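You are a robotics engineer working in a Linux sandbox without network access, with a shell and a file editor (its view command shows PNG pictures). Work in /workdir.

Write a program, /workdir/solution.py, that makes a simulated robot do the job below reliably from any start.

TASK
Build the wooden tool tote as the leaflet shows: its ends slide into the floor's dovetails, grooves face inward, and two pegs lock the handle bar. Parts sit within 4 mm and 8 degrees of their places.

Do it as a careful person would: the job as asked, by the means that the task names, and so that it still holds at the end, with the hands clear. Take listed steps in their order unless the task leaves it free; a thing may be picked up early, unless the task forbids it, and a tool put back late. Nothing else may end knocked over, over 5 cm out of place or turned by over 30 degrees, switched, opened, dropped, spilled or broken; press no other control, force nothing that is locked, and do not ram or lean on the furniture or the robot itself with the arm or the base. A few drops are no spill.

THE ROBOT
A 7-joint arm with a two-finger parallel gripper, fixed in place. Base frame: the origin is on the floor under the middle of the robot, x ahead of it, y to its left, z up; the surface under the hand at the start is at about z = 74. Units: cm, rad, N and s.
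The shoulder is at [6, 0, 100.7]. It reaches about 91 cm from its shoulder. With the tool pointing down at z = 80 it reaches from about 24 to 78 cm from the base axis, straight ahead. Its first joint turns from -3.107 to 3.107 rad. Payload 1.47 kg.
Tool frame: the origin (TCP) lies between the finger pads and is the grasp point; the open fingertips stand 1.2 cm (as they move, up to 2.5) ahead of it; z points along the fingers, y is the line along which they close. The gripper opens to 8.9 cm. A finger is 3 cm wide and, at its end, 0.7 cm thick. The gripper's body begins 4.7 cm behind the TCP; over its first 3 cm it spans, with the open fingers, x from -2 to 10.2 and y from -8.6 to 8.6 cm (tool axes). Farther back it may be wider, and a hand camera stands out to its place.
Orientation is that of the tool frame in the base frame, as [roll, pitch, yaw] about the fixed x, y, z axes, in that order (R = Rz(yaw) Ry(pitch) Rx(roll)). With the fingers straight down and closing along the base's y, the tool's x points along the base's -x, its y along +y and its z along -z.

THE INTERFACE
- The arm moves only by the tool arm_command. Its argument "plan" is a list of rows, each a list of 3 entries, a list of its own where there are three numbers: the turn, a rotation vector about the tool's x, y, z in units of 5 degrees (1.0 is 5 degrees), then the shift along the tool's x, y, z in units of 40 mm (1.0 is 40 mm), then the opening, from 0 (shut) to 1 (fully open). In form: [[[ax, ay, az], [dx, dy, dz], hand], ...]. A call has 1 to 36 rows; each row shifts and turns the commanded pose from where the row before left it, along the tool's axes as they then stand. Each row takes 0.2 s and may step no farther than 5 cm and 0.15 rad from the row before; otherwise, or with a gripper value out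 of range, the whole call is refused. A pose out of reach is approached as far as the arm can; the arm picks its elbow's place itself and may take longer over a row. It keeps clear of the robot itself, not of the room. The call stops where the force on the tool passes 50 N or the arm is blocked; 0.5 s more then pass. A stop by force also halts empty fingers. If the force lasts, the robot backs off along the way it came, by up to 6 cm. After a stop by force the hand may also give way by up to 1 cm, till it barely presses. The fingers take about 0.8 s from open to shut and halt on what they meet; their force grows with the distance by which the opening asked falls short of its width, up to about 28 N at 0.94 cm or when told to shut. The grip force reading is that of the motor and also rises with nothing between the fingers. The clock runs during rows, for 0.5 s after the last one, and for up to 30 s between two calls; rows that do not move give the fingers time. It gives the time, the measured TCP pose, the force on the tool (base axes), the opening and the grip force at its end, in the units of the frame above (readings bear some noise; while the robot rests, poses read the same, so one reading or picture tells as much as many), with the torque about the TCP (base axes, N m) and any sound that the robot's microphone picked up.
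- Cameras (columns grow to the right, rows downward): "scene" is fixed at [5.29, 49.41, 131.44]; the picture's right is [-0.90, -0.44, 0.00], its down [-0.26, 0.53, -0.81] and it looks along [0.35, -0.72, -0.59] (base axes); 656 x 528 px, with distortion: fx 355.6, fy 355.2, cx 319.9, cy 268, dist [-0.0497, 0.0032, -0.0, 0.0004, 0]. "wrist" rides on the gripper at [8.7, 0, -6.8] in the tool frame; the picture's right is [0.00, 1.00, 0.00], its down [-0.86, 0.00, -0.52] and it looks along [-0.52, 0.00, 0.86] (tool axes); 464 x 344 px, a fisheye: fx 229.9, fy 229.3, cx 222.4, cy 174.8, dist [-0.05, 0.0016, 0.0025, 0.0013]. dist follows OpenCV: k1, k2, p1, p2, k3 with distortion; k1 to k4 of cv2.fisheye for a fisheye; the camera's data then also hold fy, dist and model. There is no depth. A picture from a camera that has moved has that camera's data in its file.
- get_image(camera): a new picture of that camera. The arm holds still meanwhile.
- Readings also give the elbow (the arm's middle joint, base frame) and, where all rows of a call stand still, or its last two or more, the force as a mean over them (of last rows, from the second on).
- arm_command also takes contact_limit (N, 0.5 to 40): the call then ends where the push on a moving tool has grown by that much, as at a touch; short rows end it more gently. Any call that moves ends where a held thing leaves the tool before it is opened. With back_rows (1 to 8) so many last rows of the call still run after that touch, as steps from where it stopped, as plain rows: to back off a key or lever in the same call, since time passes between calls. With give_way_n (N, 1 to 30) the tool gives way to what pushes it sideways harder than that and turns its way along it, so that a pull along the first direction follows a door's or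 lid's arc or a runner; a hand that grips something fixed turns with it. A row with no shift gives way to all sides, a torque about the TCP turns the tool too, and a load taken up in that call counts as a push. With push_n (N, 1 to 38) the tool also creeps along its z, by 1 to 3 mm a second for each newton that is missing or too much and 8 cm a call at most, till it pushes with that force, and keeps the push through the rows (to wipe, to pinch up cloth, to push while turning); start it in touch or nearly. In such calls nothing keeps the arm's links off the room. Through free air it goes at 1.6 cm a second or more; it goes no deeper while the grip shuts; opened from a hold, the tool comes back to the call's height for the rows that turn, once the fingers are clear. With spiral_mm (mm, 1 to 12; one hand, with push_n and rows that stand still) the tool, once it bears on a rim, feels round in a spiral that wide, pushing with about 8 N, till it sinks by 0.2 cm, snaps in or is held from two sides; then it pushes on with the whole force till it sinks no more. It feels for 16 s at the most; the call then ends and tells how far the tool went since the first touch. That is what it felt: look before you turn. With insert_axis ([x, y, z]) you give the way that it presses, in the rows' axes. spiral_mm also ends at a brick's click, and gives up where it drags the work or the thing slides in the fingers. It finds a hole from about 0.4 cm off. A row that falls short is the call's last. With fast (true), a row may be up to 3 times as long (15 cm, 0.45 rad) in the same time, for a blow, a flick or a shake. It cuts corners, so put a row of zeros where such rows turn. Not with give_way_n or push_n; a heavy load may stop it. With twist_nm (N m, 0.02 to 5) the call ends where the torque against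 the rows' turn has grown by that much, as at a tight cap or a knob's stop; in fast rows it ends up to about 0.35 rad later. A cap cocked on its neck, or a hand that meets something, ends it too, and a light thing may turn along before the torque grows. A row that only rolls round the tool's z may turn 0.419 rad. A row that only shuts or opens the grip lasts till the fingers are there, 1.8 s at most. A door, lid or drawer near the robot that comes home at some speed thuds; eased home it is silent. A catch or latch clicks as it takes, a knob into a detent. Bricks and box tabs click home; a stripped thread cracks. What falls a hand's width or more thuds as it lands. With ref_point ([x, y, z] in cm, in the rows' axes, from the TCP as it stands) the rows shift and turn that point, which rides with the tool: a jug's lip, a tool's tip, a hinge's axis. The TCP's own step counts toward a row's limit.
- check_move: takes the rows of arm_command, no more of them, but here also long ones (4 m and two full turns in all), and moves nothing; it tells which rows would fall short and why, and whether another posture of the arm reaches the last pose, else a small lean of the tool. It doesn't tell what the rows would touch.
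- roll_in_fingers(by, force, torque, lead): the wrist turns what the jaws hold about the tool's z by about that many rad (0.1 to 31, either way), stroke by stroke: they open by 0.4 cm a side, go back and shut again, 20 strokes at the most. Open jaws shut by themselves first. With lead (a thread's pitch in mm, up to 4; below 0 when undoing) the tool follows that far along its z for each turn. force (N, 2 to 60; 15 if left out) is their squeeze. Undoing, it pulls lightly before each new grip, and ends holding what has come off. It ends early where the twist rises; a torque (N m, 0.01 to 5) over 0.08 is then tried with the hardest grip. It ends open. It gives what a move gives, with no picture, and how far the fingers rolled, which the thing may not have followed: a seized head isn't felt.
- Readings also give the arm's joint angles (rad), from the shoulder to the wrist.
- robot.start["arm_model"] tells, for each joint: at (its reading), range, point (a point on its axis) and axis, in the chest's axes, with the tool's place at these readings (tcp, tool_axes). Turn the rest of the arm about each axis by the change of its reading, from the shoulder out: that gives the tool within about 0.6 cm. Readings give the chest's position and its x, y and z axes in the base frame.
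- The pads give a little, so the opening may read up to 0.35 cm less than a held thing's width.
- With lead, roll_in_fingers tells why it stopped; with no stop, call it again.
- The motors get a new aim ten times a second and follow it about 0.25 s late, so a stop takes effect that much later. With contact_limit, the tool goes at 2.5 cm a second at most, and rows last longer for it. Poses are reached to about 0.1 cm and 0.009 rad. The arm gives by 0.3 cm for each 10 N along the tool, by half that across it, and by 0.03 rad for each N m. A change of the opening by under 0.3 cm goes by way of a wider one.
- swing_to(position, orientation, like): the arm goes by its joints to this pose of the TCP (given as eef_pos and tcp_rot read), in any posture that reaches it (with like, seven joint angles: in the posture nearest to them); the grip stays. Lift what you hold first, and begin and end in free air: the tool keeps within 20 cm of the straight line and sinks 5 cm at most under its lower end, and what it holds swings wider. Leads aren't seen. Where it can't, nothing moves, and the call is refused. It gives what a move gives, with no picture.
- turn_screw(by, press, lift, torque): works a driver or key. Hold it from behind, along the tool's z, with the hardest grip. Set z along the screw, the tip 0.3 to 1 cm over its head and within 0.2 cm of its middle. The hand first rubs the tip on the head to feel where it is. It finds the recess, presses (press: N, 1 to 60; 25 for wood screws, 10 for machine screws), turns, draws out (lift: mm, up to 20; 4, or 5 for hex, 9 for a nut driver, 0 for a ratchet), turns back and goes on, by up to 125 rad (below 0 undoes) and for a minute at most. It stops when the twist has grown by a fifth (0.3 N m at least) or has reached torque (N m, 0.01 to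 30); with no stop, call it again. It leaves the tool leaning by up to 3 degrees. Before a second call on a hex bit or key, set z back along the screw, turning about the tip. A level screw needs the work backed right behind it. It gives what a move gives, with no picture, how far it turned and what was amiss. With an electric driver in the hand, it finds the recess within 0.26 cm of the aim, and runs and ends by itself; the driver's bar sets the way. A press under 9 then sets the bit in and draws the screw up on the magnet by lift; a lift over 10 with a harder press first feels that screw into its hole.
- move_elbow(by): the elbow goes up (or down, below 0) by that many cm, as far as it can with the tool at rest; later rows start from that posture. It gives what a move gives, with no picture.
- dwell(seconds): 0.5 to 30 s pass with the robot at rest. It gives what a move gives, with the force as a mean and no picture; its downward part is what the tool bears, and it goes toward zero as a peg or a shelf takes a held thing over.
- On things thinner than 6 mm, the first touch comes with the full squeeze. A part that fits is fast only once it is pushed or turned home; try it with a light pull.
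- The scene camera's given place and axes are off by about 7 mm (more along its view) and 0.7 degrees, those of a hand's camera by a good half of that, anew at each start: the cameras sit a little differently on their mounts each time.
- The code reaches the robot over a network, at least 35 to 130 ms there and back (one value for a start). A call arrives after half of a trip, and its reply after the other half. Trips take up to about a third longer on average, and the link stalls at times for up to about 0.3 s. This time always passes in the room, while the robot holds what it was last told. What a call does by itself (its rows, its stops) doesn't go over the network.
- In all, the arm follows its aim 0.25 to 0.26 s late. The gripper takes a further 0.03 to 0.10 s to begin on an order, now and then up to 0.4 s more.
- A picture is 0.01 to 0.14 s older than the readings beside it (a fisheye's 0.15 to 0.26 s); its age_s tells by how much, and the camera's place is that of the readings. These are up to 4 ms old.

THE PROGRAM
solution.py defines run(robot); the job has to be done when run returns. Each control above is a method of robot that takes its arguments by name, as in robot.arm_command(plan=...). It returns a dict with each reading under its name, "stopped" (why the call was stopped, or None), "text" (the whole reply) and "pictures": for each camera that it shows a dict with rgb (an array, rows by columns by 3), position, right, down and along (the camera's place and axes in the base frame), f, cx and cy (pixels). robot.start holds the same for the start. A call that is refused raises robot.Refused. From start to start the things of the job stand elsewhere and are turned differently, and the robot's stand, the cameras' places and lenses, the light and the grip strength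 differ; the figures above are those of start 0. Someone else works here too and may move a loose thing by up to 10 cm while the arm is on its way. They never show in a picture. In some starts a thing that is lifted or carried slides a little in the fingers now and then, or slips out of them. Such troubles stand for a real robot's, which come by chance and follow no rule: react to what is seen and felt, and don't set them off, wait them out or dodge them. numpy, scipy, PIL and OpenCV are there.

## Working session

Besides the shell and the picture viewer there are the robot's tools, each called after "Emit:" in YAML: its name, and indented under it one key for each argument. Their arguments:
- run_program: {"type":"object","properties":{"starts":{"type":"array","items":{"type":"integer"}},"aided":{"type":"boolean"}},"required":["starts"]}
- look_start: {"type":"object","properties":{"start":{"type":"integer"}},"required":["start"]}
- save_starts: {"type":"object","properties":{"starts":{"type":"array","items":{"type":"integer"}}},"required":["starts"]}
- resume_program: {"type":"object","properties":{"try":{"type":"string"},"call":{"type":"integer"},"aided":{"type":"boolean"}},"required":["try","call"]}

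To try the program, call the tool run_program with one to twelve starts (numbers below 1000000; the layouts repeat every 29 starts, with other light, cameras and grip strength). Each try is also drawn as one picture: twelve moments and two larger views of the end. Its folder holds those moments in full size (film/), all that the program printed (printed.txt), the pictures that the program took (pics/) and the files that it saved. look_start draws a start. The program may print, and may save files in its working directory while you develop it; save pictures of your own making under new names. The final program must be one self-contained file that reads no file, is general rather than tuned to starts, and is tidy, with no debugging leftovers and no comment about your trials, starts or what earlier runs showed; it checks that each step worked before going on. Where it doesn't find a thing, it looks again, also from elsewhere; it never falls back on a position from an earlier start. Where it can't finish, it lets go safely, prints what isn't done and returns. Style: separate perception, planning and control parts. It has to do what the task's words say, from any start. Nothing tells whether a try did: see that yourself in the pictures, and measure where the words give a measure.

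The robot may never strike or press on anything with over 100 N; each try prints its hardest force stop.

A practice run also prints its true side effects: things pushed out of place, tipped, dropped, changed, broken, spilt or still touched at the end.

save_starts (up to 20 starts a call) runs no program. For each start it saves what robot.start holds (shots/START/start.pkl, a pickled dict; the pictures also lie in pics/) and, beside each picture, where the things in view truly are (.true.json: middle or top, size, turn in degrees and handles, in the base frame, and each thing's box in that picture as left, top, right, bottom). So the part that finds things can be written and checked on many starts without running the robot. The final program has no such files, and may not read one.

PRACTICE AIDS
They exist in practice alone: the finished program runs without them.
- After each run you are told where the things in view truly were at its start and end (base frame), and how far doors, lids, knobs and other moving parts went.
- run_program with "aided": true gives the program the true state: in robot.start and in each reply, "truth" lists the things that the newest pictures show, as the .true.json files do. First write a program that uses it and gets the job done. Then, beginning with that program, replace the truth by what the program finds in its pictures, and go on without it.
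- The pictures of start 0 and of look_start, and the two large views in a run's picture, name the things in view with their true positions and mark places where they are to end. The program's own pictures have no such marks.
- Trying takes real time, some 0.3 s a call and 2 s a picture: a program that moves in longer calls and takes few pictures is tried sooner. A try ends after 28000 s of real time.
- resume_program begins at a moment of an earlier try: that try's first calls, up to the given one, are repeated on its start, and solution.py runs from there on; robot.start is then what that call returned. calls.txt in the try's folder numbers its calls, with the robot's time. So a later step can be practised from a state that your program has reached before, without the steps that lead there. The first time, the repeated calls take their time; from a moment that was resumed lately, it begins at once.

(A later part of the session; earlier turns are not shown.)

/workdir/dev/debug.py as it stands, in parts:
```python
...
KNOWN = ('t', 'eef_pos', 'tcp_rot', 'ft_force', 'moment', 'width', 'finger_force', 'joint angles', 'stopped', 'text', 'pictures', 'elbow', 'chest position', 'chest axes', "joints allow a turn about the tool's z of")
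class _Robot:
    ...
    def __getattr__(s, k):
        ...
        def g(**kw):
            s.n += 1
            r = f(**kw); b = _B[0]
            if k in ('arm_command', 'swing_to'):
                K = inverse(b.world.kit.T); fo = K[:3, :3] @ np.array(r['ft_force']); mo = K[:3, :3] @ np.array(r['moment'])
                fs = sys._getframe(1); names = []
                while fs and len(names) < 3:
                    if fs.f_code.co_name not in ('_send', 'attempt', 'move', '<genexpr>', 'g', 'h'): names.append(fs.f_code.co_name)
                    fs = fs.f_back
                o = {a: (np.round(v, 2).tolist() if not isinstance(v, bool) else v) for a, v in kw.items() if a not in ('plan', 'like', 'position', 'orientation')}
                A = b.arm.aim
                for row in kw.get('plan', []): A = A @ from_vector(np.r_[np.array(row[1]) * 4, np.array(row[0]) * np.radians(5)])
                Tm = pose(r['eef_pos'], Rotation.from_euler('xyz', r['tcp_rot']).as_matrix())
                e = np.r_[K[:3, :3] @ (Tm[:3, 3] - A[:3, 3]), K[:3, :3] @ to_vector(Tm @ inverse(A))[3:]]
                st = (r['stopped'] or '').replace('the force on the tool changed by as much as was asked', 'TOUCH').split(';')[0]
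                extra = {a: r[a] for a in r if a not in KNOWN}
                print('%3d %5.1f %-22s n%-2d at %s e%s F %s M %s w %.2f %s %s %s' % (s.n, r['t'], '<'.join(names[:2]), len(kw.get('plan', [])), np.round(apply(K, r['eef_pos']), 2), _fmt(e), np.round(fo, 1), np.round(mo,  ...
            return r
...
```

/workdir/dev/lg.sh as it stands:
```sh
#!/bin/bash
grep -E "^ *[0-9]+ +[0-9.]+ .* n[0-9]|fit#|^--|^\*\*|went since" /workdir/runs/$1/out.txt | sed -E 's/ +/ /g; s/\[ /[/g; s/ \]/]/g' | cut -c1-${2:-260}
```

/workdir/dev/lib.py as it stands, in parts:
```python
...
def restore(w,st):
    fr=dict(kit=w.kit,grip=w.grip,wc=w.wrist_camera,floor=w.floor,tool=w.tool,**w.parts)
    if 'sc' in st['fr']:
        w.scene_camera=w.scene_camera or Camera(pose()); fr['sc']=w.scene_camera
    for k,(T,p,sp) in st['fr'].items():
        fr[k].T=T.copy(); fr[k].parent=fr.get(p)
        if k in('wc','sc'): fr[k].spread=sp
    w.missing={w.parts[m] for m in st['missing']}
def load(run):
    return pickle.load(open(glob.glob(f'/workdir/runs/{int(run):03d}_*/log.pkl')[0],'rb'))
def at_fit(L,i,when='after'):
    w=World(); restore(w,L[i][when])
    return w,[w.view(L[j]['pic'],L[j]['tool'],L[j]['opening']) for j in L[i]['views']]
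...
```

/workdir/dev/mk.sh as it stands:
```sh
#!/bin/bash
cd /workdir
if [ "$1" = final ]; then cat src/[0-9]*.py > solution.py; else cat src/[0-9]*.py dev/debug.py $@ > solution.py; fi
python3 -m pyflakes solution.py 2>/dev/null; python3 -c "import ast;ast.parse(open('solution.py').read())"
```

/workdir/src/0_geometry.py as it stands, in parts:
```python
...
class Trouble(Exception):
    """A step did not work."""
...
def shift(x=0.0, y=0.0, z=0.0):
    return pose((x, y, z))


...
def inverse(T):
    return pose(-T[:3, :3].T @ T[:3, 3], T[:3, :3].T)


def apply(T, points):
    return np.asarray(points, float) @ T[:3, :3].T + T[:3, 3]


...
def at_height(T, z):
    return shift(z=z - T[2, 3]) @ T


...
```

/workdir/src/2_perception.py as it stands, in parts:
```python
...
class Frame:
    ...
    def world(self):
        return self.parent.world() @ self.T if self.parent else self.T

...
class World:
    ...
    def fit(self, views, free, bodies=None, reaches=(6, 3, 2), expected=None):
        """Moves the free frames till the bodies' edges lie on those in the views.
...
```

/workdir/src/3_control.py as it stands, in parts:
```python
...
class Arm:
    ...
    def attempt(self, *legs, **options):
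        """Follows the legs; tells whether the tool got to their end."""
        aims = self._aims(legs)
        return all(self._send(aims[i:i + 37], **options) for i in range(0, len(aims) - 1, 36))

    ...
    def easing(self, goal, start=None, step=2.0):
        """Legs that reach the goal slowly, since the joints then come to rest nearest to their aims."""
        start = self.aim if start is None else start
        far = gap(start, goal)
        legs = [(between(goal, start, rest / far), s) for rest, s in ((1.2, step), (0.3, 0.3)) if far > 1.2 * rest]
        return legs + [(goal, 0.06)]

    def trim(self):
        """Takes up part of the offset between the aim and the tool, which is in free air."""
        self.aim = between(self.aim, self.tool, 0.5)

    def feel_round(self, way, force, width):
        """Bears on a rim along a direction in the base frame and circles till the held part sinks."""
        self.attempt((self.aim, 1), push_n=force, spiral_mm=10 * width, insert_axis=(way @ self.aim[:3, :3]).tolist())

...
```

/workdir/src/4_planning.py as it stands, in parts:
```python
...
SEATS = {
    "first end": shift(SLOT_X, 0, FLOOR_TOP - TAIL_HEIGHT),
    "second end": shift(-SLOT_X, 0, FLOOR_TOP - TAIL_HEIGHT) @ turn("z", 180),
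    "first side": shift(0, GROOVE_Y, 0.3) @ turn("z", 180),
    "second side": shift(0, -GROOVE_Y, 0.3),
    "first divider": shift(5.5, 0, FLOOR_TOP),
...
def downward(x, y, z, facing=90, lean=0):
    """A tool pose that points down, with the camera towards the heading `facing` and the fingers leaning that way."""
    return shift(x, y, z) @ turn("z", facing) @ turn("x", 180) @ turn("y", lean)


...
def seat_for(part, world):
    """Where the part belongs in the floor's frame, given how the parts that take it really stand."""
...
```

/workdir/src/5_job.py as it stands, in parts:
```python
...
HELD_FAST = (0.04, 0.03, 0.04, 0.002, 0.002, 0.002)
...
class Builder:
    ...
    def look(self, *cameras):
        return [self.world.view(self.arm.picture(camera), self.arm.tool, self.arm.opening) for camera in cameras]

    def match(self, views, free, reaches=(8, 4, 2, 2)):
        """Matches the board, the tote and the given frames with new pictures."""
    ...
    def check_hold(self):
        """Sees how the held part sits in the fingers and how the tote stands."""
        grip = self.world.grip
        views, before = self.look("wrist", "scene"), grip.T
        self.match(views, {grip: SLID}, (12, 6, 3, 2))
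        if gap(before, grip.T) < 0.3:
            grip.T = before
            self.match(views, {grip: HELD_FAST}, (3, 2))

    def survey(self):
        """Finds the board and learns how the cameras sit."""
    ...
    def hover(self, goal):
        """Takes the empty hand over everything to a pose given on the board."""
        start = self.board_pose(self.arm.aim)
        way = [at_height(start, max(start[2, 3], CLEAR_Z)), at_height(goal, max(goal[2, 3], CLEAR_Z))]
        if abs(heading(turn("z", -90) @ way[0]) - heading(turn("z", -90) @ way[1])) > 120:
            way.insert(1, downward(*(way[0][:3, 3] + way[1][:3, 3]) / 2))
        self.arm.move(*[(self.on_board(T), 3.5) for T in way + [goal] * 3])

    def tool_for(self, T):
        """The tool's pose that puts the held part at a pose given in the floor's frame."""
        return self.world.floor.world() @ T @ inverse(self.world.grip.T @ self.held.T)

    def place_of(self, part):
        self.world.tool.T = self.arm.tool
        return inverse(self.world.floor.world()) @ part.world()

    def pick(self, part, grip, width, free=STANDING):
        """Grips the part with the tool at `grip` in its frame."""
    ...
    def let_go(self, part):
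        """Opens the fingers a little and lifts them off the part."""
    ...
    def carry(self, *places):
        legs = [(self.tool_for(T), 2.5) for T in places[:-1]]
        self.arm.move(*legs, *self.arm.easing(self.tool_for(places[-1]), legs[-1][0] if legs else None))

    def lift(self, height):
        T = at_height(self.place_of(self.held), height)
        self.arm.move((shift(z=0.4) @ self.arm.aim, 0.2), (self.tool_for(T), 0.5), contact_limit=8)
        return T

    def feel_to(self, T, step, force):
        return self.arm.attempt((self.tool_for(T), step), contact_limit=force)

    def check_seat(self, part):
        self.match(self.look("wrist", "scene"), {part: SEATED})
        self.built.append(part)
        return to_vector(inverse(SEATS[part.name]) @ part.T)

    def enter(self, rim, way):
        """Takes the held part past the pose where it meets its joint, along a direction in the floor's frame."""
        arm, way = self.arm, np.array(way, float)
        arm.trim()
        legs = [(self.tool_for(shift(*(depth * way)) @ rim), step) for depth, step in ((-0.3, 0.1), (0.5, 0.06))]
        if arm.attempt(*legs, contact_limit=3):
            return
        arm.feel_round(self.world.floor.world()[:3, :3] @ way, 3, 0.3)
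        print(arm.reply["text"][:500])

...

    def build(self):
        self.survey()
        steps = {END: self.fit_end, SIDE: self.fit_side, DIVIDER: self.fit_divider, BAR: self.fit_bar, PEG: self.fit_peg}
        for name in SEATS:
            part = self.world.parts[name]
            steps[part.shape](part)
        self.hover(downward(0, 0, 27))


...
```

View /workdir/start0/pics/000_scene.png

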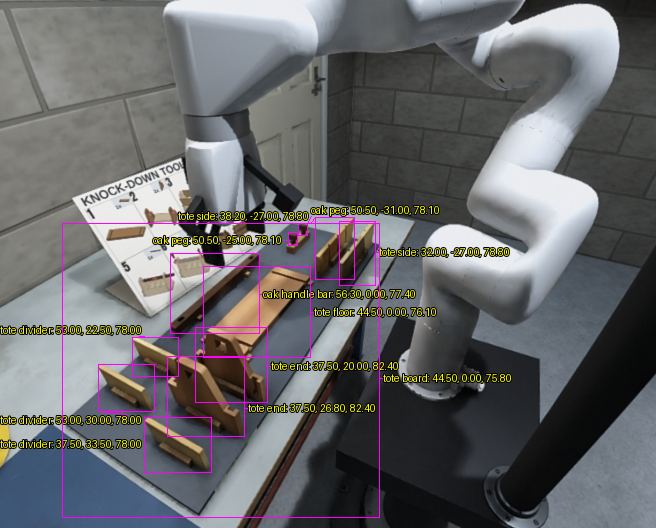

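```bash
cd /workdir && ls runs/012_start2 runs/012_start2/film && dev/lg.sh 012_start2 200 | sed -n 1,75p | cut -c1-190
```

```text
runs/012_start2:
calls.txt
film
film.png
log.pkl
out.txt
pics
printed.txt
solution.py

runs/012_start2/film:
00_0s.png
01_27s.png
02_49s.png
03_75s.png
04_96s.png
05_115s.png
06_135s.png
07_158s.png
08_184s.png
09_213s.png
10_242s.png
11_284s.png
 fit#1 build kit[0.14 0.14 -0.41 | 1 -1 2] floor s0.89
 1 1.8 survey<build n2 at [9.82 -2.77 32.94] e[-0.01 0.07 -0.06 | 0 0 0] F [0.6 0.6 -0.7] M [0. 0. 0.] w 8.88 
 2 5.4 swing<survey n0 at [-0.01 0.01 33.] e[-9.84 2.84 0.01 | 4 -4 -2359] F [-0.4 0.1 0.7] M [-0.04 0. 0.01] w 8.88 
 3 6.9 survey<build n5 at [-0.12 -0.03 25.03] e[-0.12 -0.03 0.03 | -1 -3 -5] F [-0.1 0.5 0.6] M [-0.03 0. -0.02] w 8.88 {'mean force': [0.16, -0.02, -0.66]} 
 fit#3 build kit[-0.33 -1.23 0.43 | -0 0 6] floor s0.72
 5 9.4 survey<build n8 at [-19.86 -0.12 20.92] e[0.14 -0.12 -0.08 | -3 2 -3] F [0.2 0.1 0.5] M [-0.01 -0.01 0.03] w 3.02 {'mean force': [-0.37, 0.44, -0.05]} 
 fit#5 build kit[0.01 0.18 0.15 | 0 -1 -7] floor s0.83
 7 12.9 survey<build n13 at [-10.03 -2. 19.57] e[-0.03 0.00 0.07 | 0 1 -2] F [-0. -0.4 0.3] M [0.01 -0.03 0.01] w 3.02 {'mean force': [0.02, -0.1, 0.27]} 
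 fit#7 build kit[0.17 0.25 -0.08 | 1 2 -1] floor s0.84
 9 15.4 survey<build n8 at [4.13 -0.01 9.] e[0.13 -0.01 -0.00 | -5 1 -0] F [-0.3 0. 0.7] M [-0.04 0.01 0.02] w 3.02 {'mean force': [0.16, -0.39, -0.47]} 
 fit#9 build kit[-0.01 0.02 0.01 | 0 -1 0] floor s0.89
 11 19.2 survey<build n14 at [4.01 -0.07 9.01] e[0.01 -0.07 0.01 | 3 4 -2] F [0.4 -0.3 0.7] M [-0.01 -0.01 -0.01] w 3.02 {'mean force': [0.14, 0.05, 0.15]} 
 fit#11 build kit[0.01 0.01 0.06 | -0 -1 1] floor s0.91
 13 23.1 survey<build n14 at [2.04 -0.03 9.04] e[0.04 -0.03 0.04 | -1 -2 0] F [-0.1 -0.4 -0.7] M [-0.04 0.01 0.02] w 3.02 {'mean force': [0.04, -0.08, -0.05]} 
 fit#13 build kit[0.00 -0.01 -0.04 | -0 0 -1] floor s0.92
 15 27.1 survey<build n14 at [22.06 -2. 19.48] e[0.06 0.00 -0.02 | 1 4 1] F [-0. -0.4 -0.3] M [0. 0. 0.01] w 3.02 {'mean force': [0.01, -0.38, 0.0]} 
 fit#15 build kit[-0.00 -0.00 -0.04 | 0 0 -1] floor s0.89
 fit#16 build kit[-0.01 0.01 -0.04 | -1 -0 -0] floor s0.97
 fit#17 build kit[-0.00 0.00 0.01 | 0 -0 0] floor s0.98
 fit#19 build kit[0.00 0.00 0.00 | 0 0 0] floor s0.94
 fit#20 build kit[0.00 0.00 0.00 | 0 0 0] floor s0.93
 18 34.4 hover<pick n17 at [-19.98 -7.02 18.48] e[-0.01 -0.02 -0.02 | -1 2 2] F [-0.3 -0.4 1.] M [0.02 -0.02 -0.01] w 2.51 {'mean force': [-0.11, 0.0, 0.07]} [0.7 0.1 0.6 2. -0.1 1. 0.6]
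 fit#22 pick kit[-0.03 0.01 -0.02 | -0 -0 0] first end [-0.00 -0.01 -0.00 | -0 1 -0] s0.92 floor s0.97
 20 39.2 pick<fit_end n20 at [-19.87 -7.01 11.57] e[0.09 0.00 0.07 | -1 2 1] F [-0.2 -0.6 -0.6] M [-0.01 -0.01 0.] w 2.51 co=5 
 21 40.4 set_opening<pick n1 at [-19.9 -6.97 11.55] e[0.06 0.04 0.05 | -0 2 -1] F [0.6 -0.3 0.3] M [-0.02 -0.02 -0.04] w 1.22 {'mean force': [-0.22, 0.04, 0.01]} 
 22 43.1 lift<fit_end n11 at [-19.83 -7. 15.81] e[0.07 -0.03 0.06 | 2 0 2] F [0.1 -0.6 -1.3] M [0.04 -0.05 0.02] w 1.22 co=8 
 23 48.7 carry<fit_end n25 at [11.56 -10.72 13.05] e[0.03 -0.06 -0.02 | -0 3 1] F [0.6 -0.1 -1.1] M [-0.02 0.01 0.03] w 1.22 [0.3 -0.1 0.3 2.4 0. 0.8 -0.2]
 fit#25 check_hold kit[0.04 0.02 0.01 | 0 0 -1] grip[0.07 0.02 0.20 | 1 -49 0] first end [-0.01 -11.21 0.46 | -50 4 1] s0.92 floor s0.97
 26 52.0 fit_end<build n11 at [11.52 -10.86 12.65] e[0.03 -0.07 -0.07 | 2 4 1] F [0.4 0.6 -0.7] M [0.01 0.02 -0.] w 1.22 co=4 
 27 55.3 enter<fit_end n21 at [11.56 -10.12 12.66] e[0.07 -0.73 -0.06 | -5 4 -1] F [0.3 -0.3 -2.4] M [-0.13 -0.08 -0.01] w 1.22 co=3 stopped in row 13: TOUCH {'stopped in row 13': "the force
 28 68.2 feel_round<enter n1 at [11.67 -5.29 12.47] e[0.18 4.83 -0.24 | 4 11 15] F [0.5 0.9 0.8] M [-0.11 -0.11 -0.07] w 1.22 pu=3 sp=3.0 in=[1.0, 0.0, 0.05] {'mean force': [-0.95, -0.95, -1
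the tool went since the first touch: [3.41, 3.29, -0.2]
 29 72.4 fit_end<build n18 at [11.51 -0.6 12.62] e[0.02 -0.11 -0.02 | -4 4 -1] F [-0.3 -2.8 -2.9] M [-0.4 -0.02 0.04] w 1.22 co=6 
 fit#27 fit_end kit[0.03 -0.01 0.03 | -0 0 1] grip[0.04 0.01 0.27 | -0 -57 1] first end [-0.03 -0.73 -0.07 | -12 3 -3] s0.91 floor s0.97
 31 75.5 feel_to<fit_end n11 at [11.5 -0.15 12.64] e[0.03 -0.14 -0.06 | -2 5 -1] F [0.5 -3.9 -3.9] M [-0.4 -0.02 0.02] w 1.22 co=6 
 32 78.4 let_go<fit_end n9 at [11.34 -0.08 19.42] e[-0.14 -0.07 0.04 | 8 6 -3] F [0.4 -0.2 0.3] M [0.01 0.01 -0.] w 2.46 {'mean force': [-0.11, 0.19, -0.32]} 
 fit#30 check_seat kit[-0.03 -0.01 -0.03 | 0 0 -0] first end [0.00 -0.20 -0.16 | -5 0 2] s0.94 floor s0.94
 35 82.9 hover<pick n16 at [-26.83 -6.97 18.66] e[-0.07 0.04 0.16 | 8 4 2] F [0.9 -0.1 -0.9] M [0.04 0.01 -0.02] w 2.46 {'mean force': [-0.19, 0.06, -0.23]} [0.9 0.3 0.6 1.8 -0.2 1.1 0.7]
 fit#32 pick kit[0.01 0.03 -0.02 | -0 0 2] second end [0.01 0.04 -0.00 | -0 0 -1] s0.93 floor s0.97
 37 87.7 pick<fit_end n20 at [-26.78 -7.06 11.66] e[0.01 -0.08 0.16 | 9 4 8] F [0.4 0.1 -0.4] M [0.03 0.01 0.03] w 2.46 co=5 
 38 88.8 set_opening<pick n1 at [-26.77 -7.07 11.66] e[0.01 -0.09 0.16 | 7 4 3] F [0.1 1.3 -0.4] M [-0.01 -0.01 0.01] w 1.20 {'mean force': [-0.04, 0.05, 0.09]} 
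 39 91.5 lift<fit_end n11 at [-26.82 -7.1 15.99] e[-0.05 -0.03 0.13 | 2 -0 -0] F [0.2 0.4 -1.5] M [0.02 0.01 -0.01] w 1.20 co=8 
 40 95.9 carry<fit_end n19 at [-11.46 -10.81 13.22] e[0.03 -0.01 0.04 | 7 -0 2] F [0.4 0.2 -0.9] M [-0. -0.03 0.04] w 1.20 [0.6 -0.1 0.5 2.3 0. 0.8 0.4]
 fit#35 check_hold kit[0.03 -0.01 0.02 | -0 -0 -1] grip[0.04 0.03 0.26 | -1 -8 1] second end [0.07 -10.67 0.53 | 6 -1 2] s0.95 floor s0.96
 fit#36 check_hold kit[0.00 0.00 0.01 | -0 -0 0] grip[0.06 0.03 0.22 | -1 -8 1] second end [0.06 -10.65 0.57 | 6 -1 2] s0.94 floor s0.96
 43 98.5 fit_end<build n6 at [-11.47 -10.8 12.8] e[0.06 0.00 0.06 | 5 -1 1] F [-0. -0. -1.6] M [-0.02 0.01 -0.01] w 1.20 co=4 
 44 103.2 enter<fit_end n21 at [-11.55 -9.42 12.77] e[-0.01 -0.02 0.03 | -4 -1 1] F [-0.2 -1.8 -2.3] M [-0.22 0.02 0.] w 1.20 co=3 
 45 109.6 fit_end<build n29 at [-11.5 -0.71 12.79] e[0.05 -0.21 0.13 | -4 3 2] F [-0.4 -3.7 -4.1] M [-0.3 0.02 0.03] w 1.20 co=6 
 fit#38 fit_end kit[-0.01 -0.05 0.00 | -0 -0 -1] grip[0.04 0.03 0.25 | -1 -13 1] second end [0.04 -0.74 0.14 | -7 4 5] s0.91 floor s0.97
 47 112.8 feel_to<fit_end n12 at [-11.5 0.13 12.76] e[0.07 0.15 0.07 | -3 4 5] F [-0.2 -2.5 -3.] M [-0.18 -0.01 0.] w 1.20 co=6 
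 48 115.3 let_go<fit_end n9 at [-11.5 0.17 19.76] e[0.07 0.18 0.24 | 11 6 5] F [-0.8 -0.5 -0.4] M [-0.03 -0. 0.03] w 2.38 {'mean force': [0.3, 0.09, 0.16]} 
 fit#41 check_seat kit[-0.03 0.02 -0.01 | -0 -0 0] second end [0.03 0.04 -0.18 | -6 -0 4] s0.94 floor s0.94
 51 120.2 hover<pick n18 at [25.02 -6.04 11.24] e[-0.03 0.26 0.04 | 6 3 3] F [-0. 0. -0.6] M [-0. -0.01 -0.01] w 2.38 {'mean force': [0.26, 0.14, -0.49]} [0.2 0.2 0.1 2.1 -0. 0.8 1.1]
 fit#43 pick kit[0.04 0.02 0.03 | 0 0 -1] first side [0.03 -0.03 -0.00 | -2 1 0] s0.92 floor s0.85
 53 124.2 pick<fit_side n15 at [25.02 -5.96 6.6] e[0.01 0.34 -0.00 | 5 3 6] F [0.6 0.6 0.7] M [-0.01 -0.01 0.03] w 2.38 co=5 
 54 125.3 set_opening<pick n1 at [25.02 -6.2 6.53] e[0.01 0.10 -0.07 | -4 5 5] F [-0.1 -4. 1.6] M [-0.16 -0.01 -0.04] w 1.01 {'mean force': [-2.4, -2.03, 1.05]} 
 55 127.7 lift<fit_side n9 at [25.08 -5.87 9.51] e[0.07 0.33 -0.02 | 8 1 -1] F [0.7 0.4 -0.3] M [-0.02 0.02 -0.05] w 1.01 co=8 
 56 134.4 carry<fit_side n31 at [-1.89 5.82 14.92] e[0.07 0.22 0.10 | 2 4 -1] F [-0.7 -0.3 -0.6] M [-0.01 0.01 -0.01] w 1.01 [0.7 0.4 0.2 1.8 -0.1 1. 1.8]
 fit#46 check_hold kit[-0.04 -0.04 -0.01 | -0 0 0] grip[-0.06 0.03 -0.01 | 1 -1 3] first side [0.06 0.17 8.02 | 3 9 -16] s0.97 floor s0.94
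 fit#47 check_hold kit[0.00 0.00 -0.00 | -0 0 -0] grip[-0.04 0.03 -0.04 | 1 3 3] first side [0.09 0.17 8.06 | 3 5 -16] s0.96 floor s0.94
 59 140.2 fit_side<build n22 at [-1.99 5.74 11.94] e[0.02 0.11 0.13 | 3 5 -2] F [0.1 0.2 -1.3] M [0.03 0.03 0.] w 1.01 co=4 
 fit#50 check_hold kit[0.01 -0.05 -0.05 | -0 0 0] grip[-0.05 0.03 -0.02 | 1 -1 3] first side [-0.10 0.11 5.09 | 5 9 -16] s0.97 floor s0.96
 fit#51 check_hold kit[0.01 0.00 -0.01 | -0 0 0] grip[-0.04 0.03 -0.03 | 1 2 4] first side [-0.07 0.11 5.12 | 5 6 -17] s0.96 floor s0.96
 62 145.2 enter<lower_in n19 at [-2.03 5.68 10.75] e[-0.04 0.08 0.07 | -1 1 5] F [0.8 0.5 -0.9] M [-0.02 0.04 -0.] w 1.01 co=3 
 63 147.8 feel_to<lower_in n10 at [-2.04 5.71 6.93] e[-0.05 0.10 0.10 | -1 1 7] F [-0.2 0.1 -1.] M [0.09 0.02 0.08] w 1.01 co=6 
 64 149.9 let_go<lower_in n7 at [-2.02 5.69 11.71] e[-0.04 0.09 0.13 | 8 -4 7] F [0.4 0.4 -0.1] M [-0.01 0.01 0.01] w 2.20 {'mean force': [0.15, 0.49, 0.2]} 
 fit#54 check_seat kit[-0.03 0.04 0.04 | -0 0 -0] first side [-0.09 -0.06 -0.03 | -2 7 -7] s0.98 floor s0.96
 67 154.6 hover<pick n18 at [25.09 -12.41 11.26] e[0.08 0.08 0.06 | 2 -4 5] F [-0.8 0.1 0.6] M [-0.02 -0.01 0.01] w 2.20 {'mean force': [0.32, 0.09, -0.39]} [0.3 0. -0. 2.3 -0. 0.8 1.1]
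 fit#56 pick kit[0.04 0.06 0.04 | 0 -0 -0] second side [0.01 -0.06 -0.00 | -0 1 -0] s0.96 floor s0.91
 69 158.4 pick<fit_side n15 at [25.08 -12.38 6.6] e[0.05 0.13 -0.00 | 2 -4 5] F [0.1 -0.4 -0.4] M [0.01 -0.02 0.01] w 2.20 co=5 
 70 159.6 set_opening<pick n1 at [25.08 -12.45 6.59] e[0.06 0.07 -0.01 | -1 -5 2] F [0.1 -1.8 -0.] M [-0.07 0.03 -0.11] w 1.02 {'mean force': [-0.75, -0.95, 0.45]} 
 71 161.9 lift<fit_side n9 at [25.07 -12.28 9.61] e[-0.02 0.17 0.02 | 3 1 2] F [0. -0.3 -0.8] M [0.02 0.04 -0.01] w 1.02 co=8 
 72 167.9 carry<fit_side n27 at [-1.91 -5.58 14.95] e[0.03 0.07 0.07 | 3 -2 8] F [0.3 0.8 -1.6] M [-0. 0.01 -0.01] w 1.02 [0.6 0. 0.3 2.2 -0. 0.9 1.7]
 fit#59 check_hold kit[-0.03 -0.02 -0.03 | -0 -0 0] grip[-0.11 0.02 0.05 | -0 -8 -0] second side [0.01 0.02 8.03 | 4 -0 -5] s0.96 floor s0.94
 fit#60 check_hold kit[0.00 -0.00 -0.00 | -0 -0 -0] grip[-0.09 0.02 0.03 | -0 -6 -0] second side [0.04 0.02 8.06 | 4 -2 -5] s0.96 floor s0.94
```

```bash
cd /workdir/dev && python3 - <<'EOF'
import re
s=open('lib.py').read()
s=s.replace("""    return pickle.load(open(glob.glob(f'/workdir/runs/{int(run):03d}_*/log.pkl')[0],'rb'))""",
"""    run=str(run); n,_,st=run.partition('_')
    return pickle.load(open(glob.glob(f'/workdir/runs/{int(n):03d}_start{st or "*"}/log.pkl')[0],'rb'))""")
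open('lib.py','w').write(s)
EOF
cat > t_z.py <<'EOF'
from lib import *
sizes={}
for s in range(29):
    for t in json.load(open(f'/workdir/shots/{s}/pics/000_scene.true.json'))['things']:
        sizes.setdefault(t['name'],set()).add((tuple(t['size']),t['centre'][2]))
for k,v in sizes.items(): print(k,list(v)[:4],len(v))
for run in ('10_0','12_1','12_2','12_4'):
    L=load(run); i=[k for k,l in enumerate(L) if l['kind']=='fit' and len(l['views'])==7][-1]
    w,V=at_fit(L,i)
    T0={p:p.T for p in w.parts.values()}
    w.fit(V,{p:(.3,.3,.3,.01,.01,.02) for p in w.parts.values()},reaches=(4,3,2,2))
    print(run,' '.join('%s %.2f'%(p.name[:1]+p.name.split()[1][:1],p.T[2,3]-T0[p][2,3]) for p in w.parts.values()))
EOF
python3 t_z.py; cat ../runs/012_start2/printed.txt | head -30 | cut -c1-250
```

```text
tote end [((1.2, 13.8, 14.5), 82.4)] 1
tote side [((22.9, 1.0, 7.2), 78.8)] 1
oak peg [((1.2, 2.4, 5.0), 78.1)] 1
tote divider [((0.8, 10.9, 5.7), 78.0)] 1
oak handle bar [((30.6, 2.0, 2.0), 76.2), ((30.6, 2.0, 2.0), 77.4)] 2
tote floor [((28.0, 10.0, 1.8), 76.1)] 1
tote board [((78.0, 30.0, 3.6), 75.8)] 1
tote leaflet [((42.0, 19.3, 26.5), 87.3)] 1
10_0 fe 0.00 se -0.01 fs 0.00 ss 0.01 fd -0.03 sd -0.03 td -0.06 hb 0.00 fp -0.03 sp -0.02
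12_1 fe -0.01 se 0.01 fs 0.03 ss 0.01 fd 0.02 sd 0.01 td -0.07 hb -0.01 fp -0.07 sp -0.04
12_2 fe -0.02 se -0.02 fs -0.00 ss 0.01 fd -0.04 sd -0.06 td -0.03 hb 0.03 fp -0.05 sp -0.05
12_4 fe -0.03 se -0.03 fs 0.00 ss 0.03 fd -0.08 sd -0.07 td 0.01 hb 0.04 fp -0.11 sp -0.11
<run_path>.Slipped: it slipped out of the fingers
kit [38.537 38.622 75.281] -45.07824830853484 mount [  0.23  -0.48  -0.18 |  -3   -7    6] spread 0.6867543142171415 -0.029463082961004975 cpu 19.646592708
```

```bash
cd /workdir/dev && cat > t_z.py <<'EOF'
from lib import *
for run in ('10_0','12_1','12_2'):
    L=load(run); F=[k for k,l in enumerate(L) if l['kind']=='fit']
    w,V=at_fit(L,F[-1])
    # all views after both ends are seated, with the held part and moved parts dropped from the model
    out=[]
    for i in F:
        st=L[i]['after']['fr']
        if st['second end'][1]=='floor' and len(L[i]['views'])==2 and i%2==0:
            w,V=at_fit(L,i)
            e=[w.parts['first end'],w.parts['second end']]
            r=[]
            for v in V:
                restore(w,L[i]['after'])
                w.fit([v],{p:(.2,.2,.3,.01,.01,.01) for p in e},reaches=(4,3,2,2))
                r+=[p.T[2,3]-.9 for p in e]
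            out.append(r)
    print(run,'kitz %.2f'%w.kit.T[2,3],'wrist e1 e2, scene e1 e2',np.median(out,0),np.std(out,0),len(out))
EOF
python3 t_z.py; grep -h "tote end" ../runs/012_start2/calls.txt | head -3; ls ../runs/012_start2/pics | head -5
```

```text
10_0 kitz 75.19 wrist e1 e2, scene e1 e2 [-0.02   0.001  0.001  0.007] [0.024 0.022 0.019 0.01 ] 18
12_1 kitz 75.13 wrist e1 e2, scene e1 e2 [ 0.03  -0.032  0.031 -0.104] [0.008 0.022 0.015 0.015] 4
12_2 kitz 75.24 wrist e1 e2, scene e1 e2 [-0.044 -0.032 -0.083 -0.033] [0.045 0.023 0.014 0.048] 10
000_scene.json
000_scene.png
000_wrist.json
000_wrist.png
005_wrist.json
```

```bash
cd /workdir && cp -r src dev/src_v2 && python3 - <<'EOF'
s=open('src/5_job.py').read()
a=s.index("    def enter(self"); b=s.index("    def build(self")
s=s[:a]+'''    def slide(self, goal, way, rims):
        """Slides the held part to its goal along a direction in the floor's frame.

        The rims are the distances from the goal at which it enters a joint.
        """
        arm, way = self.arm, np.array(way, float)

        def left():
            return (goal[:3, 3] - self.place_of(self.held)[:3, 3]) @ way

        for _ in range(len(rims) + 3):
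            marks = [mark for rim in rims for mark in ((rim + 0.3, 0.4), (rim - 0.5, 0.07))] + [(0.3, 0.4)]
            marks = [(short, step) for short, step in marks if short < left()] + [(0.0, 0.08)]
            legs = [(self.tool_for(shift(*(-short * way)) @ goal), step) for short, step in marks]
            if arm.attempt(*legs, contact_limit=4) or abs(left()) < 0.2:
                return
            if any(abs(left() - rim) < 0.7 for rim in rims):
                arm.feel_round(self.world.floor.world()[:3, :3] @ way, 3, 0.3)
        raise Trouble("it does not go in")

    # ---- the steps

    def fit_end(self, part):
        seat = shift(z=0.03) @ SEATS[part.name]
        self.pick(part, inverse(self.place_of(part)) @ downward(*apply(self.place_of(part), (0, 0, 11.5))), 1.2)
        side = -1
        T = self.lift(2.8)
        entry = shift(0, side * 10.7) @ seat
        self.carry(shift(x=seat[0, 3] - T[0, 3]) @ T, at_height(entry, 2.8), shift(z=0.5) @ entry)
        self.check_hold()
        self.arm.attempt(*self.arm.easing(self.tool_for(entry)), contact_limit=3)
        self.slide(shift(0, side * 0.4) @ seat, (0, -side, 0), [9.4])
        self.match(self.look("wrist"), {self.world.grip: (0.1, 0.03, 0.05, 0.002, 0.005, 0.002)})
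        self.arm.trim()
        self.feel_to(seat, 0.05, 6)
        self.let_go(part)
        self.check_seat(part)

    def fit_side(self, part):
        seat = seat_for(part, self.world)
        self.pick(part, inverse(self.place_of(part)) @ downward(*(self.place_of(part)[:3, 3] + (-2, 0, 6.6)), 0), 1.0)
        T = self.lift(3.0)
        lane = np.sign(seat[1, 3]) * 7.0
        self.carry(shift(0, lane - T[1, 3]) @ at_height(T, 6), shift(0, lane - T[1, 3]) @ at_height(T, 8.5),
                   shift(0, lane - seat[1, 3]) @ at_height(seat, 8.5), at_height(seat, 8.3))
        self.check_hold()
        self.slide(shift(z=5.1) @ seat_for(part, self.world), (0, 0, -1), [2.1])
        if self.place_of(part)[2, 3] > 5:
            self.check_hold()
        self.slide(shift(z=0.1) @ seat_for(part, self.world), (0, 0, -1), [4.35])
        self.let_go(part)
        self.check_seat(part)

    def fit_divider(self, part):
        seat = seat_for(part, self.world)
        self.pick(part, downward(0, -3, 6.0, 90, 27), 0.8)
        T = self.lift(2.6)
        self.carry(at_height(T, 7.2), shift(-17, 0, 17), at_height(seat, 17), shift(z=6.5) @ seat)
        self.check_hold()
        self.slide(shift(z=0.1) @ seat_for(part, self.world), (0, 0, -1), [5.6])
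        self.let_go(part)
        self.check_seat(part)

    def fit_bar(self, part):
        seat = shift(z=0.15) @ seat_for(part, self.world)
        self.pick(part, downward(3, 0, 2.0, 180), 2.0)
        T = self.lift(4.5)
        self.carry(at_height(T, 12.85), shift(28.5, T[1, 3]) @ seat, shift(28.2) @ seat)
        self.check_hold()
        self.slide(shift(12) @ seat, (-1, 0, 0), [15.2])
        self.check_hold()
        self.feel_to(shift(11.5, 0, -0.12) @ seat, 0.1, 5)
        self.let_go(part)
        self.pick(part, downward(-4, 0, 1.6, 180), 2.0, (0.3, 0.3, 0.1, 0.01, 0.02, 0.02))
        self.carry(shift(4.9) @ seat)
        self.check_hold()
        self.slide(shift(0.4) @ seat, (-1, 0, 0), [3.8])
        self.check_hold()
        self.feel_to(shift(z=-0.1) @ seat, 0.05, 6)
        self.let_go(part)
        self.check_seat(part)

    def fit_peg(self, part):
        seat = seat_for(part, self.world)
        self.pick(part, downward(0, 0, 4.97 + 2.42 - 1.4, 90), 1.17)
        T = self.lift(3.0)
        out = np.sign(seat[0, 3]) * 18
        way = [shift(18, 11.8, 3), shift(out, 11.8, 3)] if out < 0 else []
        self.carry(*way, shift(out, 0, 3), shift(out, 0, 15), at_height(seat, 15), shift(z=4) @ seat)
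        self.check_hold()
        self.slide(shift(z=1.65) @ seat_for(part, self.world), (0, 0, -1), [1.6])
        self.let_go(part)
        self.check_seat(part)

'''+s[b:]
s=s.replace("""            self.match(views, {grip: HELD_FAST}, (3, 2))
""","""            self.match(views, {grip: HELD_FAST}, (3, 2))
        self.arm.trim()
""")
s=s.replace("""for T in way + [goal] * 3])
""","""for T in way + [goal] * 3])
        self.arm.trim()
""")
open('src/5_job.py','w').write(s)
d=open('dev/debug.py').read()
d=d.replace("extra = {a: r[a] for a in r if a not in KNOWN}","extra = {a: r[a] for a in r if a not in KNOWN and a != 'mean force' and not a.startswith('stopped in')}")
d=d.replace("np.round(r['joint angles'], 1) if names[0] in ('carry', 'hover') else ''","''")
open('dev/debug.py','w').write(d)
EOF
dev/mk.sh
```

```text
(no output)
```

Emit:
run_program:
  starts: [0,3,5]

```text
start 0: the program ran to its end; ended at 344 s after 146 calls; force stops 0; side effects: tote bar is still touched; picture: runs/013_start0/film.png
truly, at the start (base frame, cm): tote end middle [37.5, 20.0, 82.4], turned -90.0 degrees; tote side middle [32.0, -27.0, 78.8], turned -90.0 degrees; oak peg middle [50.5, -25.0, 78.1], turned -90.0 degrees; tote end middle [37.5, 26.8, 82.4], turned 90.0 degrees; tote side middle [38.2, -27.0, 78.8], turned 90.0 degrees; oak peg middle [50.5, -31.0, 78.1], turned -90.0 degrees; tote divider middle [37.5, 33.5, 78.0], turned -90.0 degrees; tote divider middle [53.0, 22.5, 78.0], turned -90.0 degrees; tote divider middle [53.0, 30.0, 78.0], turned -90.0 degrees; oak handle bar middle [56.3, 0.0, 77.4], turned -90.0 degrees; tote floor middle [44.5, 0.0, 76.1], turned -90.0 degrees; tote board middle [44.5, 0.0, 75.8], turned -90.0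 degrees
truly, at the end (base frame, cm): tote end middle [44.8, -11.5, 83.4], turned -90.0 degrees; tote side middle [39.2, 0.1, 79.2], turned -90.0 degrees; tote end middle [44.9, 12.7, 83.4], turned 90.0 degrees; tote side middle [50.5, 0.1, 79.2], turned 90.0 degrees; oak peg middle [50.9, -31.0, 78.1], turned -90.0 degrees; tote divider middle [44.9, 5.7, 79.8], turned -90.0 degrees; tote divider middle [44.9, -5.4, 79.8], turned -90.0 degrees; tote divider middle [44.9, 0.2, 79.8], turned -90.0 degrees; oak handle bar middle [44.8, -2.3, 88.0], turned -90.0 degrees; tote floor middle [44.8, 0.0, 76.1], turned -90.0 degrees; tote board middle [44.7, 0.0, 75.8], turned -90.0 degrees; tote leaflet middle [73.9, -9.0, 87.3], turned -97.0 degrees
<run_path>.Trouble: it does not go in
kit [44.743  0.011 75.149] -89.74198334872104 mount [ -0.55   0.01  -0.02 |  -6    2    4] spread 0.2516280353014245 0.5499740905595645 cpu 22.974335527

start 3: the program ran to its end; ended at 314 s after 132 calls; force stops 0; side effects: tote bar is still touched; picture: runs/013_start3/film.png
truly, at the start (base frame, cm): tote end middle [37.5, 30.0, 82.4], turned -90.0 degrees; tote side middle [32.0, -17.0, 78.8], turned -90.0 degrees; oak peg middle [50.5, -15.0, 78.1], turned -90.0 degrees; tote end middle [37.5, 36.8, 82.4], turned 90.0 degrees; tote side middle [38.2, -17.0, 78.8], turned 90.0 degrees; oak peg middle [50.5, -21.0, 78.1], turned -90.0 degrees; tote divider middle [37.5, 43.5, 78.0], turned -90.0 degrees; tote divider middle [53.0, 32.5, 78.0], turned -90.0 degrees; tote divider middle [53.0, 40.0, 78.0], turned -90.0 degrees; oak handle bar middle [56.3, 10.0, 77.4], turned -90.0 degrees; tote floor middle [44.5, 10.0, 76.1], turned -90.0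 degrees; tote board middle [44.5, 10.0, 75.8], turned -90.0 degrees; tote leaflet middle [74.5, 6.2, 87.3], turned -93.0 degrees
truly, at the end (base frame, cm): tote end middle [44.5, -1.2, 83.4], turned -90.0 degrees; tote side middle [38.9, 10.2, 79.1], turned -90.0 degrees; oak peg middle [50.5, -15.0, 78.1], turned -90.0 degrees; tote end middle [44.6, 21.7, 83.4], turned 90.0 degrees; tote side middle [50.2, 10.2, 79.1], turned 90.0 degrees; oak peg middle [50.5, -21.0, 78.1], turned -90.0 degrees; tote divider middle [44.6, 15.6, 79.8], turned -90.0 degrees; tote divider middle [44.5, 4.6, 79.8], turned -90.0 degrees; tote divider middle [44.5, 10.1, 79.8], turned -90.0 degrees; oak handle bar middle [44.5, -16.6, 88.1], turned -91.0 degrees; tote floor middle [44.5, 10.1, 76.1], turned -90.0 degrees; tote board middle [44.5, 10.0, 75.8], turned -90.0 degrees; tote leaflet middle [74.5, 6.2, 87.3], turned -93.0 degrees
<run_path>.Trouble: it does not go in
kit [44.519 10.02  75.126] -90.03641634322409 mount [  0.17   0.08   0.10 |   5   -7    2] spread 0.4963902453141691 0.14384678642241155 cpu 20.337438005000003

start 5: the program ran to its end; ended at 456 s after 164 calls; force stops 0; side effects: tote peg is still touched; picture: runs/013_start5/film.png
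truly, at the start (base frame, cm): tote end middle [15.9, 44.2, 82.4], turned -45.0 degrees; tote side middle [45.3, 7.1, 78.8], turned -45.0 degrees; oak peg middle [56.9, 21.6, 78.1], turned -45.0 degrees; tote end middle [11.1, 49.0, 82.4], turned 135.0 degrees; tote side middle [49.6, 11.5, 78.8], turned 135.0 degrees; oak peg middle [61.2, 17.3, 78.1], turned -45.0 degrees; tote divider middle [6.4, 53.7, 78.0], turned -45.0 degrees; tote divider middle [25.1, 56.9, 78.0], turned -45.0 degrees; tote divider middle [19.8, 62.2, 78.0], turned -45.0 degrees; oak handle bar middle [43.3, 43.3, 77.4], turned -45.0 degrees; tote floor middle [35.0, 35.0, 76.1], turned -45.0 degrees; tote board middle [35.0, 35.0, 75.8], turned -45.0 degrees; tote leaflet middle [48.6, 59.7, 87.3], turned -46.0 degrees
truly, at the end (base frame, cm): tote end middle [43.2, 26.9, 83.4], turned -45.0 degrees; tote side middle [31.0, 31.0, 79.1], turned -45.0 degrees; oak peg middle [44.9, 26.4, 91.4], turned -46.0 degrees; tote end middle [26.9, 43.2, 83.4], turned 135.0 degrees; tote side middle [39.0, 39.1, 79.1], turned 135.0 degrees; oak peg middle [61.1, 17.3, 78.1], turned -45.0 degrees; tote divider middle [31.0, 38.9, 79.8], turned -45.0 degrees; tote divider middle [38.8, 31.1, 79.8], turned -45.0 degrees; tote divider middle [34.9, 35.0, 79.8], turned -45.0 degrees; oak handle bar middle [34.5, 35.6, 87.9], turned -45.0 degrees; tote floor middle [35.0, 35.0, 76.1], turned -45.0 degrees; tote board middle [35.0, 35.0, 75.8], turned -45.0 degrees; tote leaflet middle [48.6, 59.7, 87.3], turned -46.0 degrees
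<run_path>.Trouble: it does not go in
kit [35.005 35.013 75.179] -45.0261625976838 mount [ -0.05   0.29  -0.03 |  -9   -3   -1] spread 0.3003549625139624 0.175424691915359 cpu 25.112658445
```

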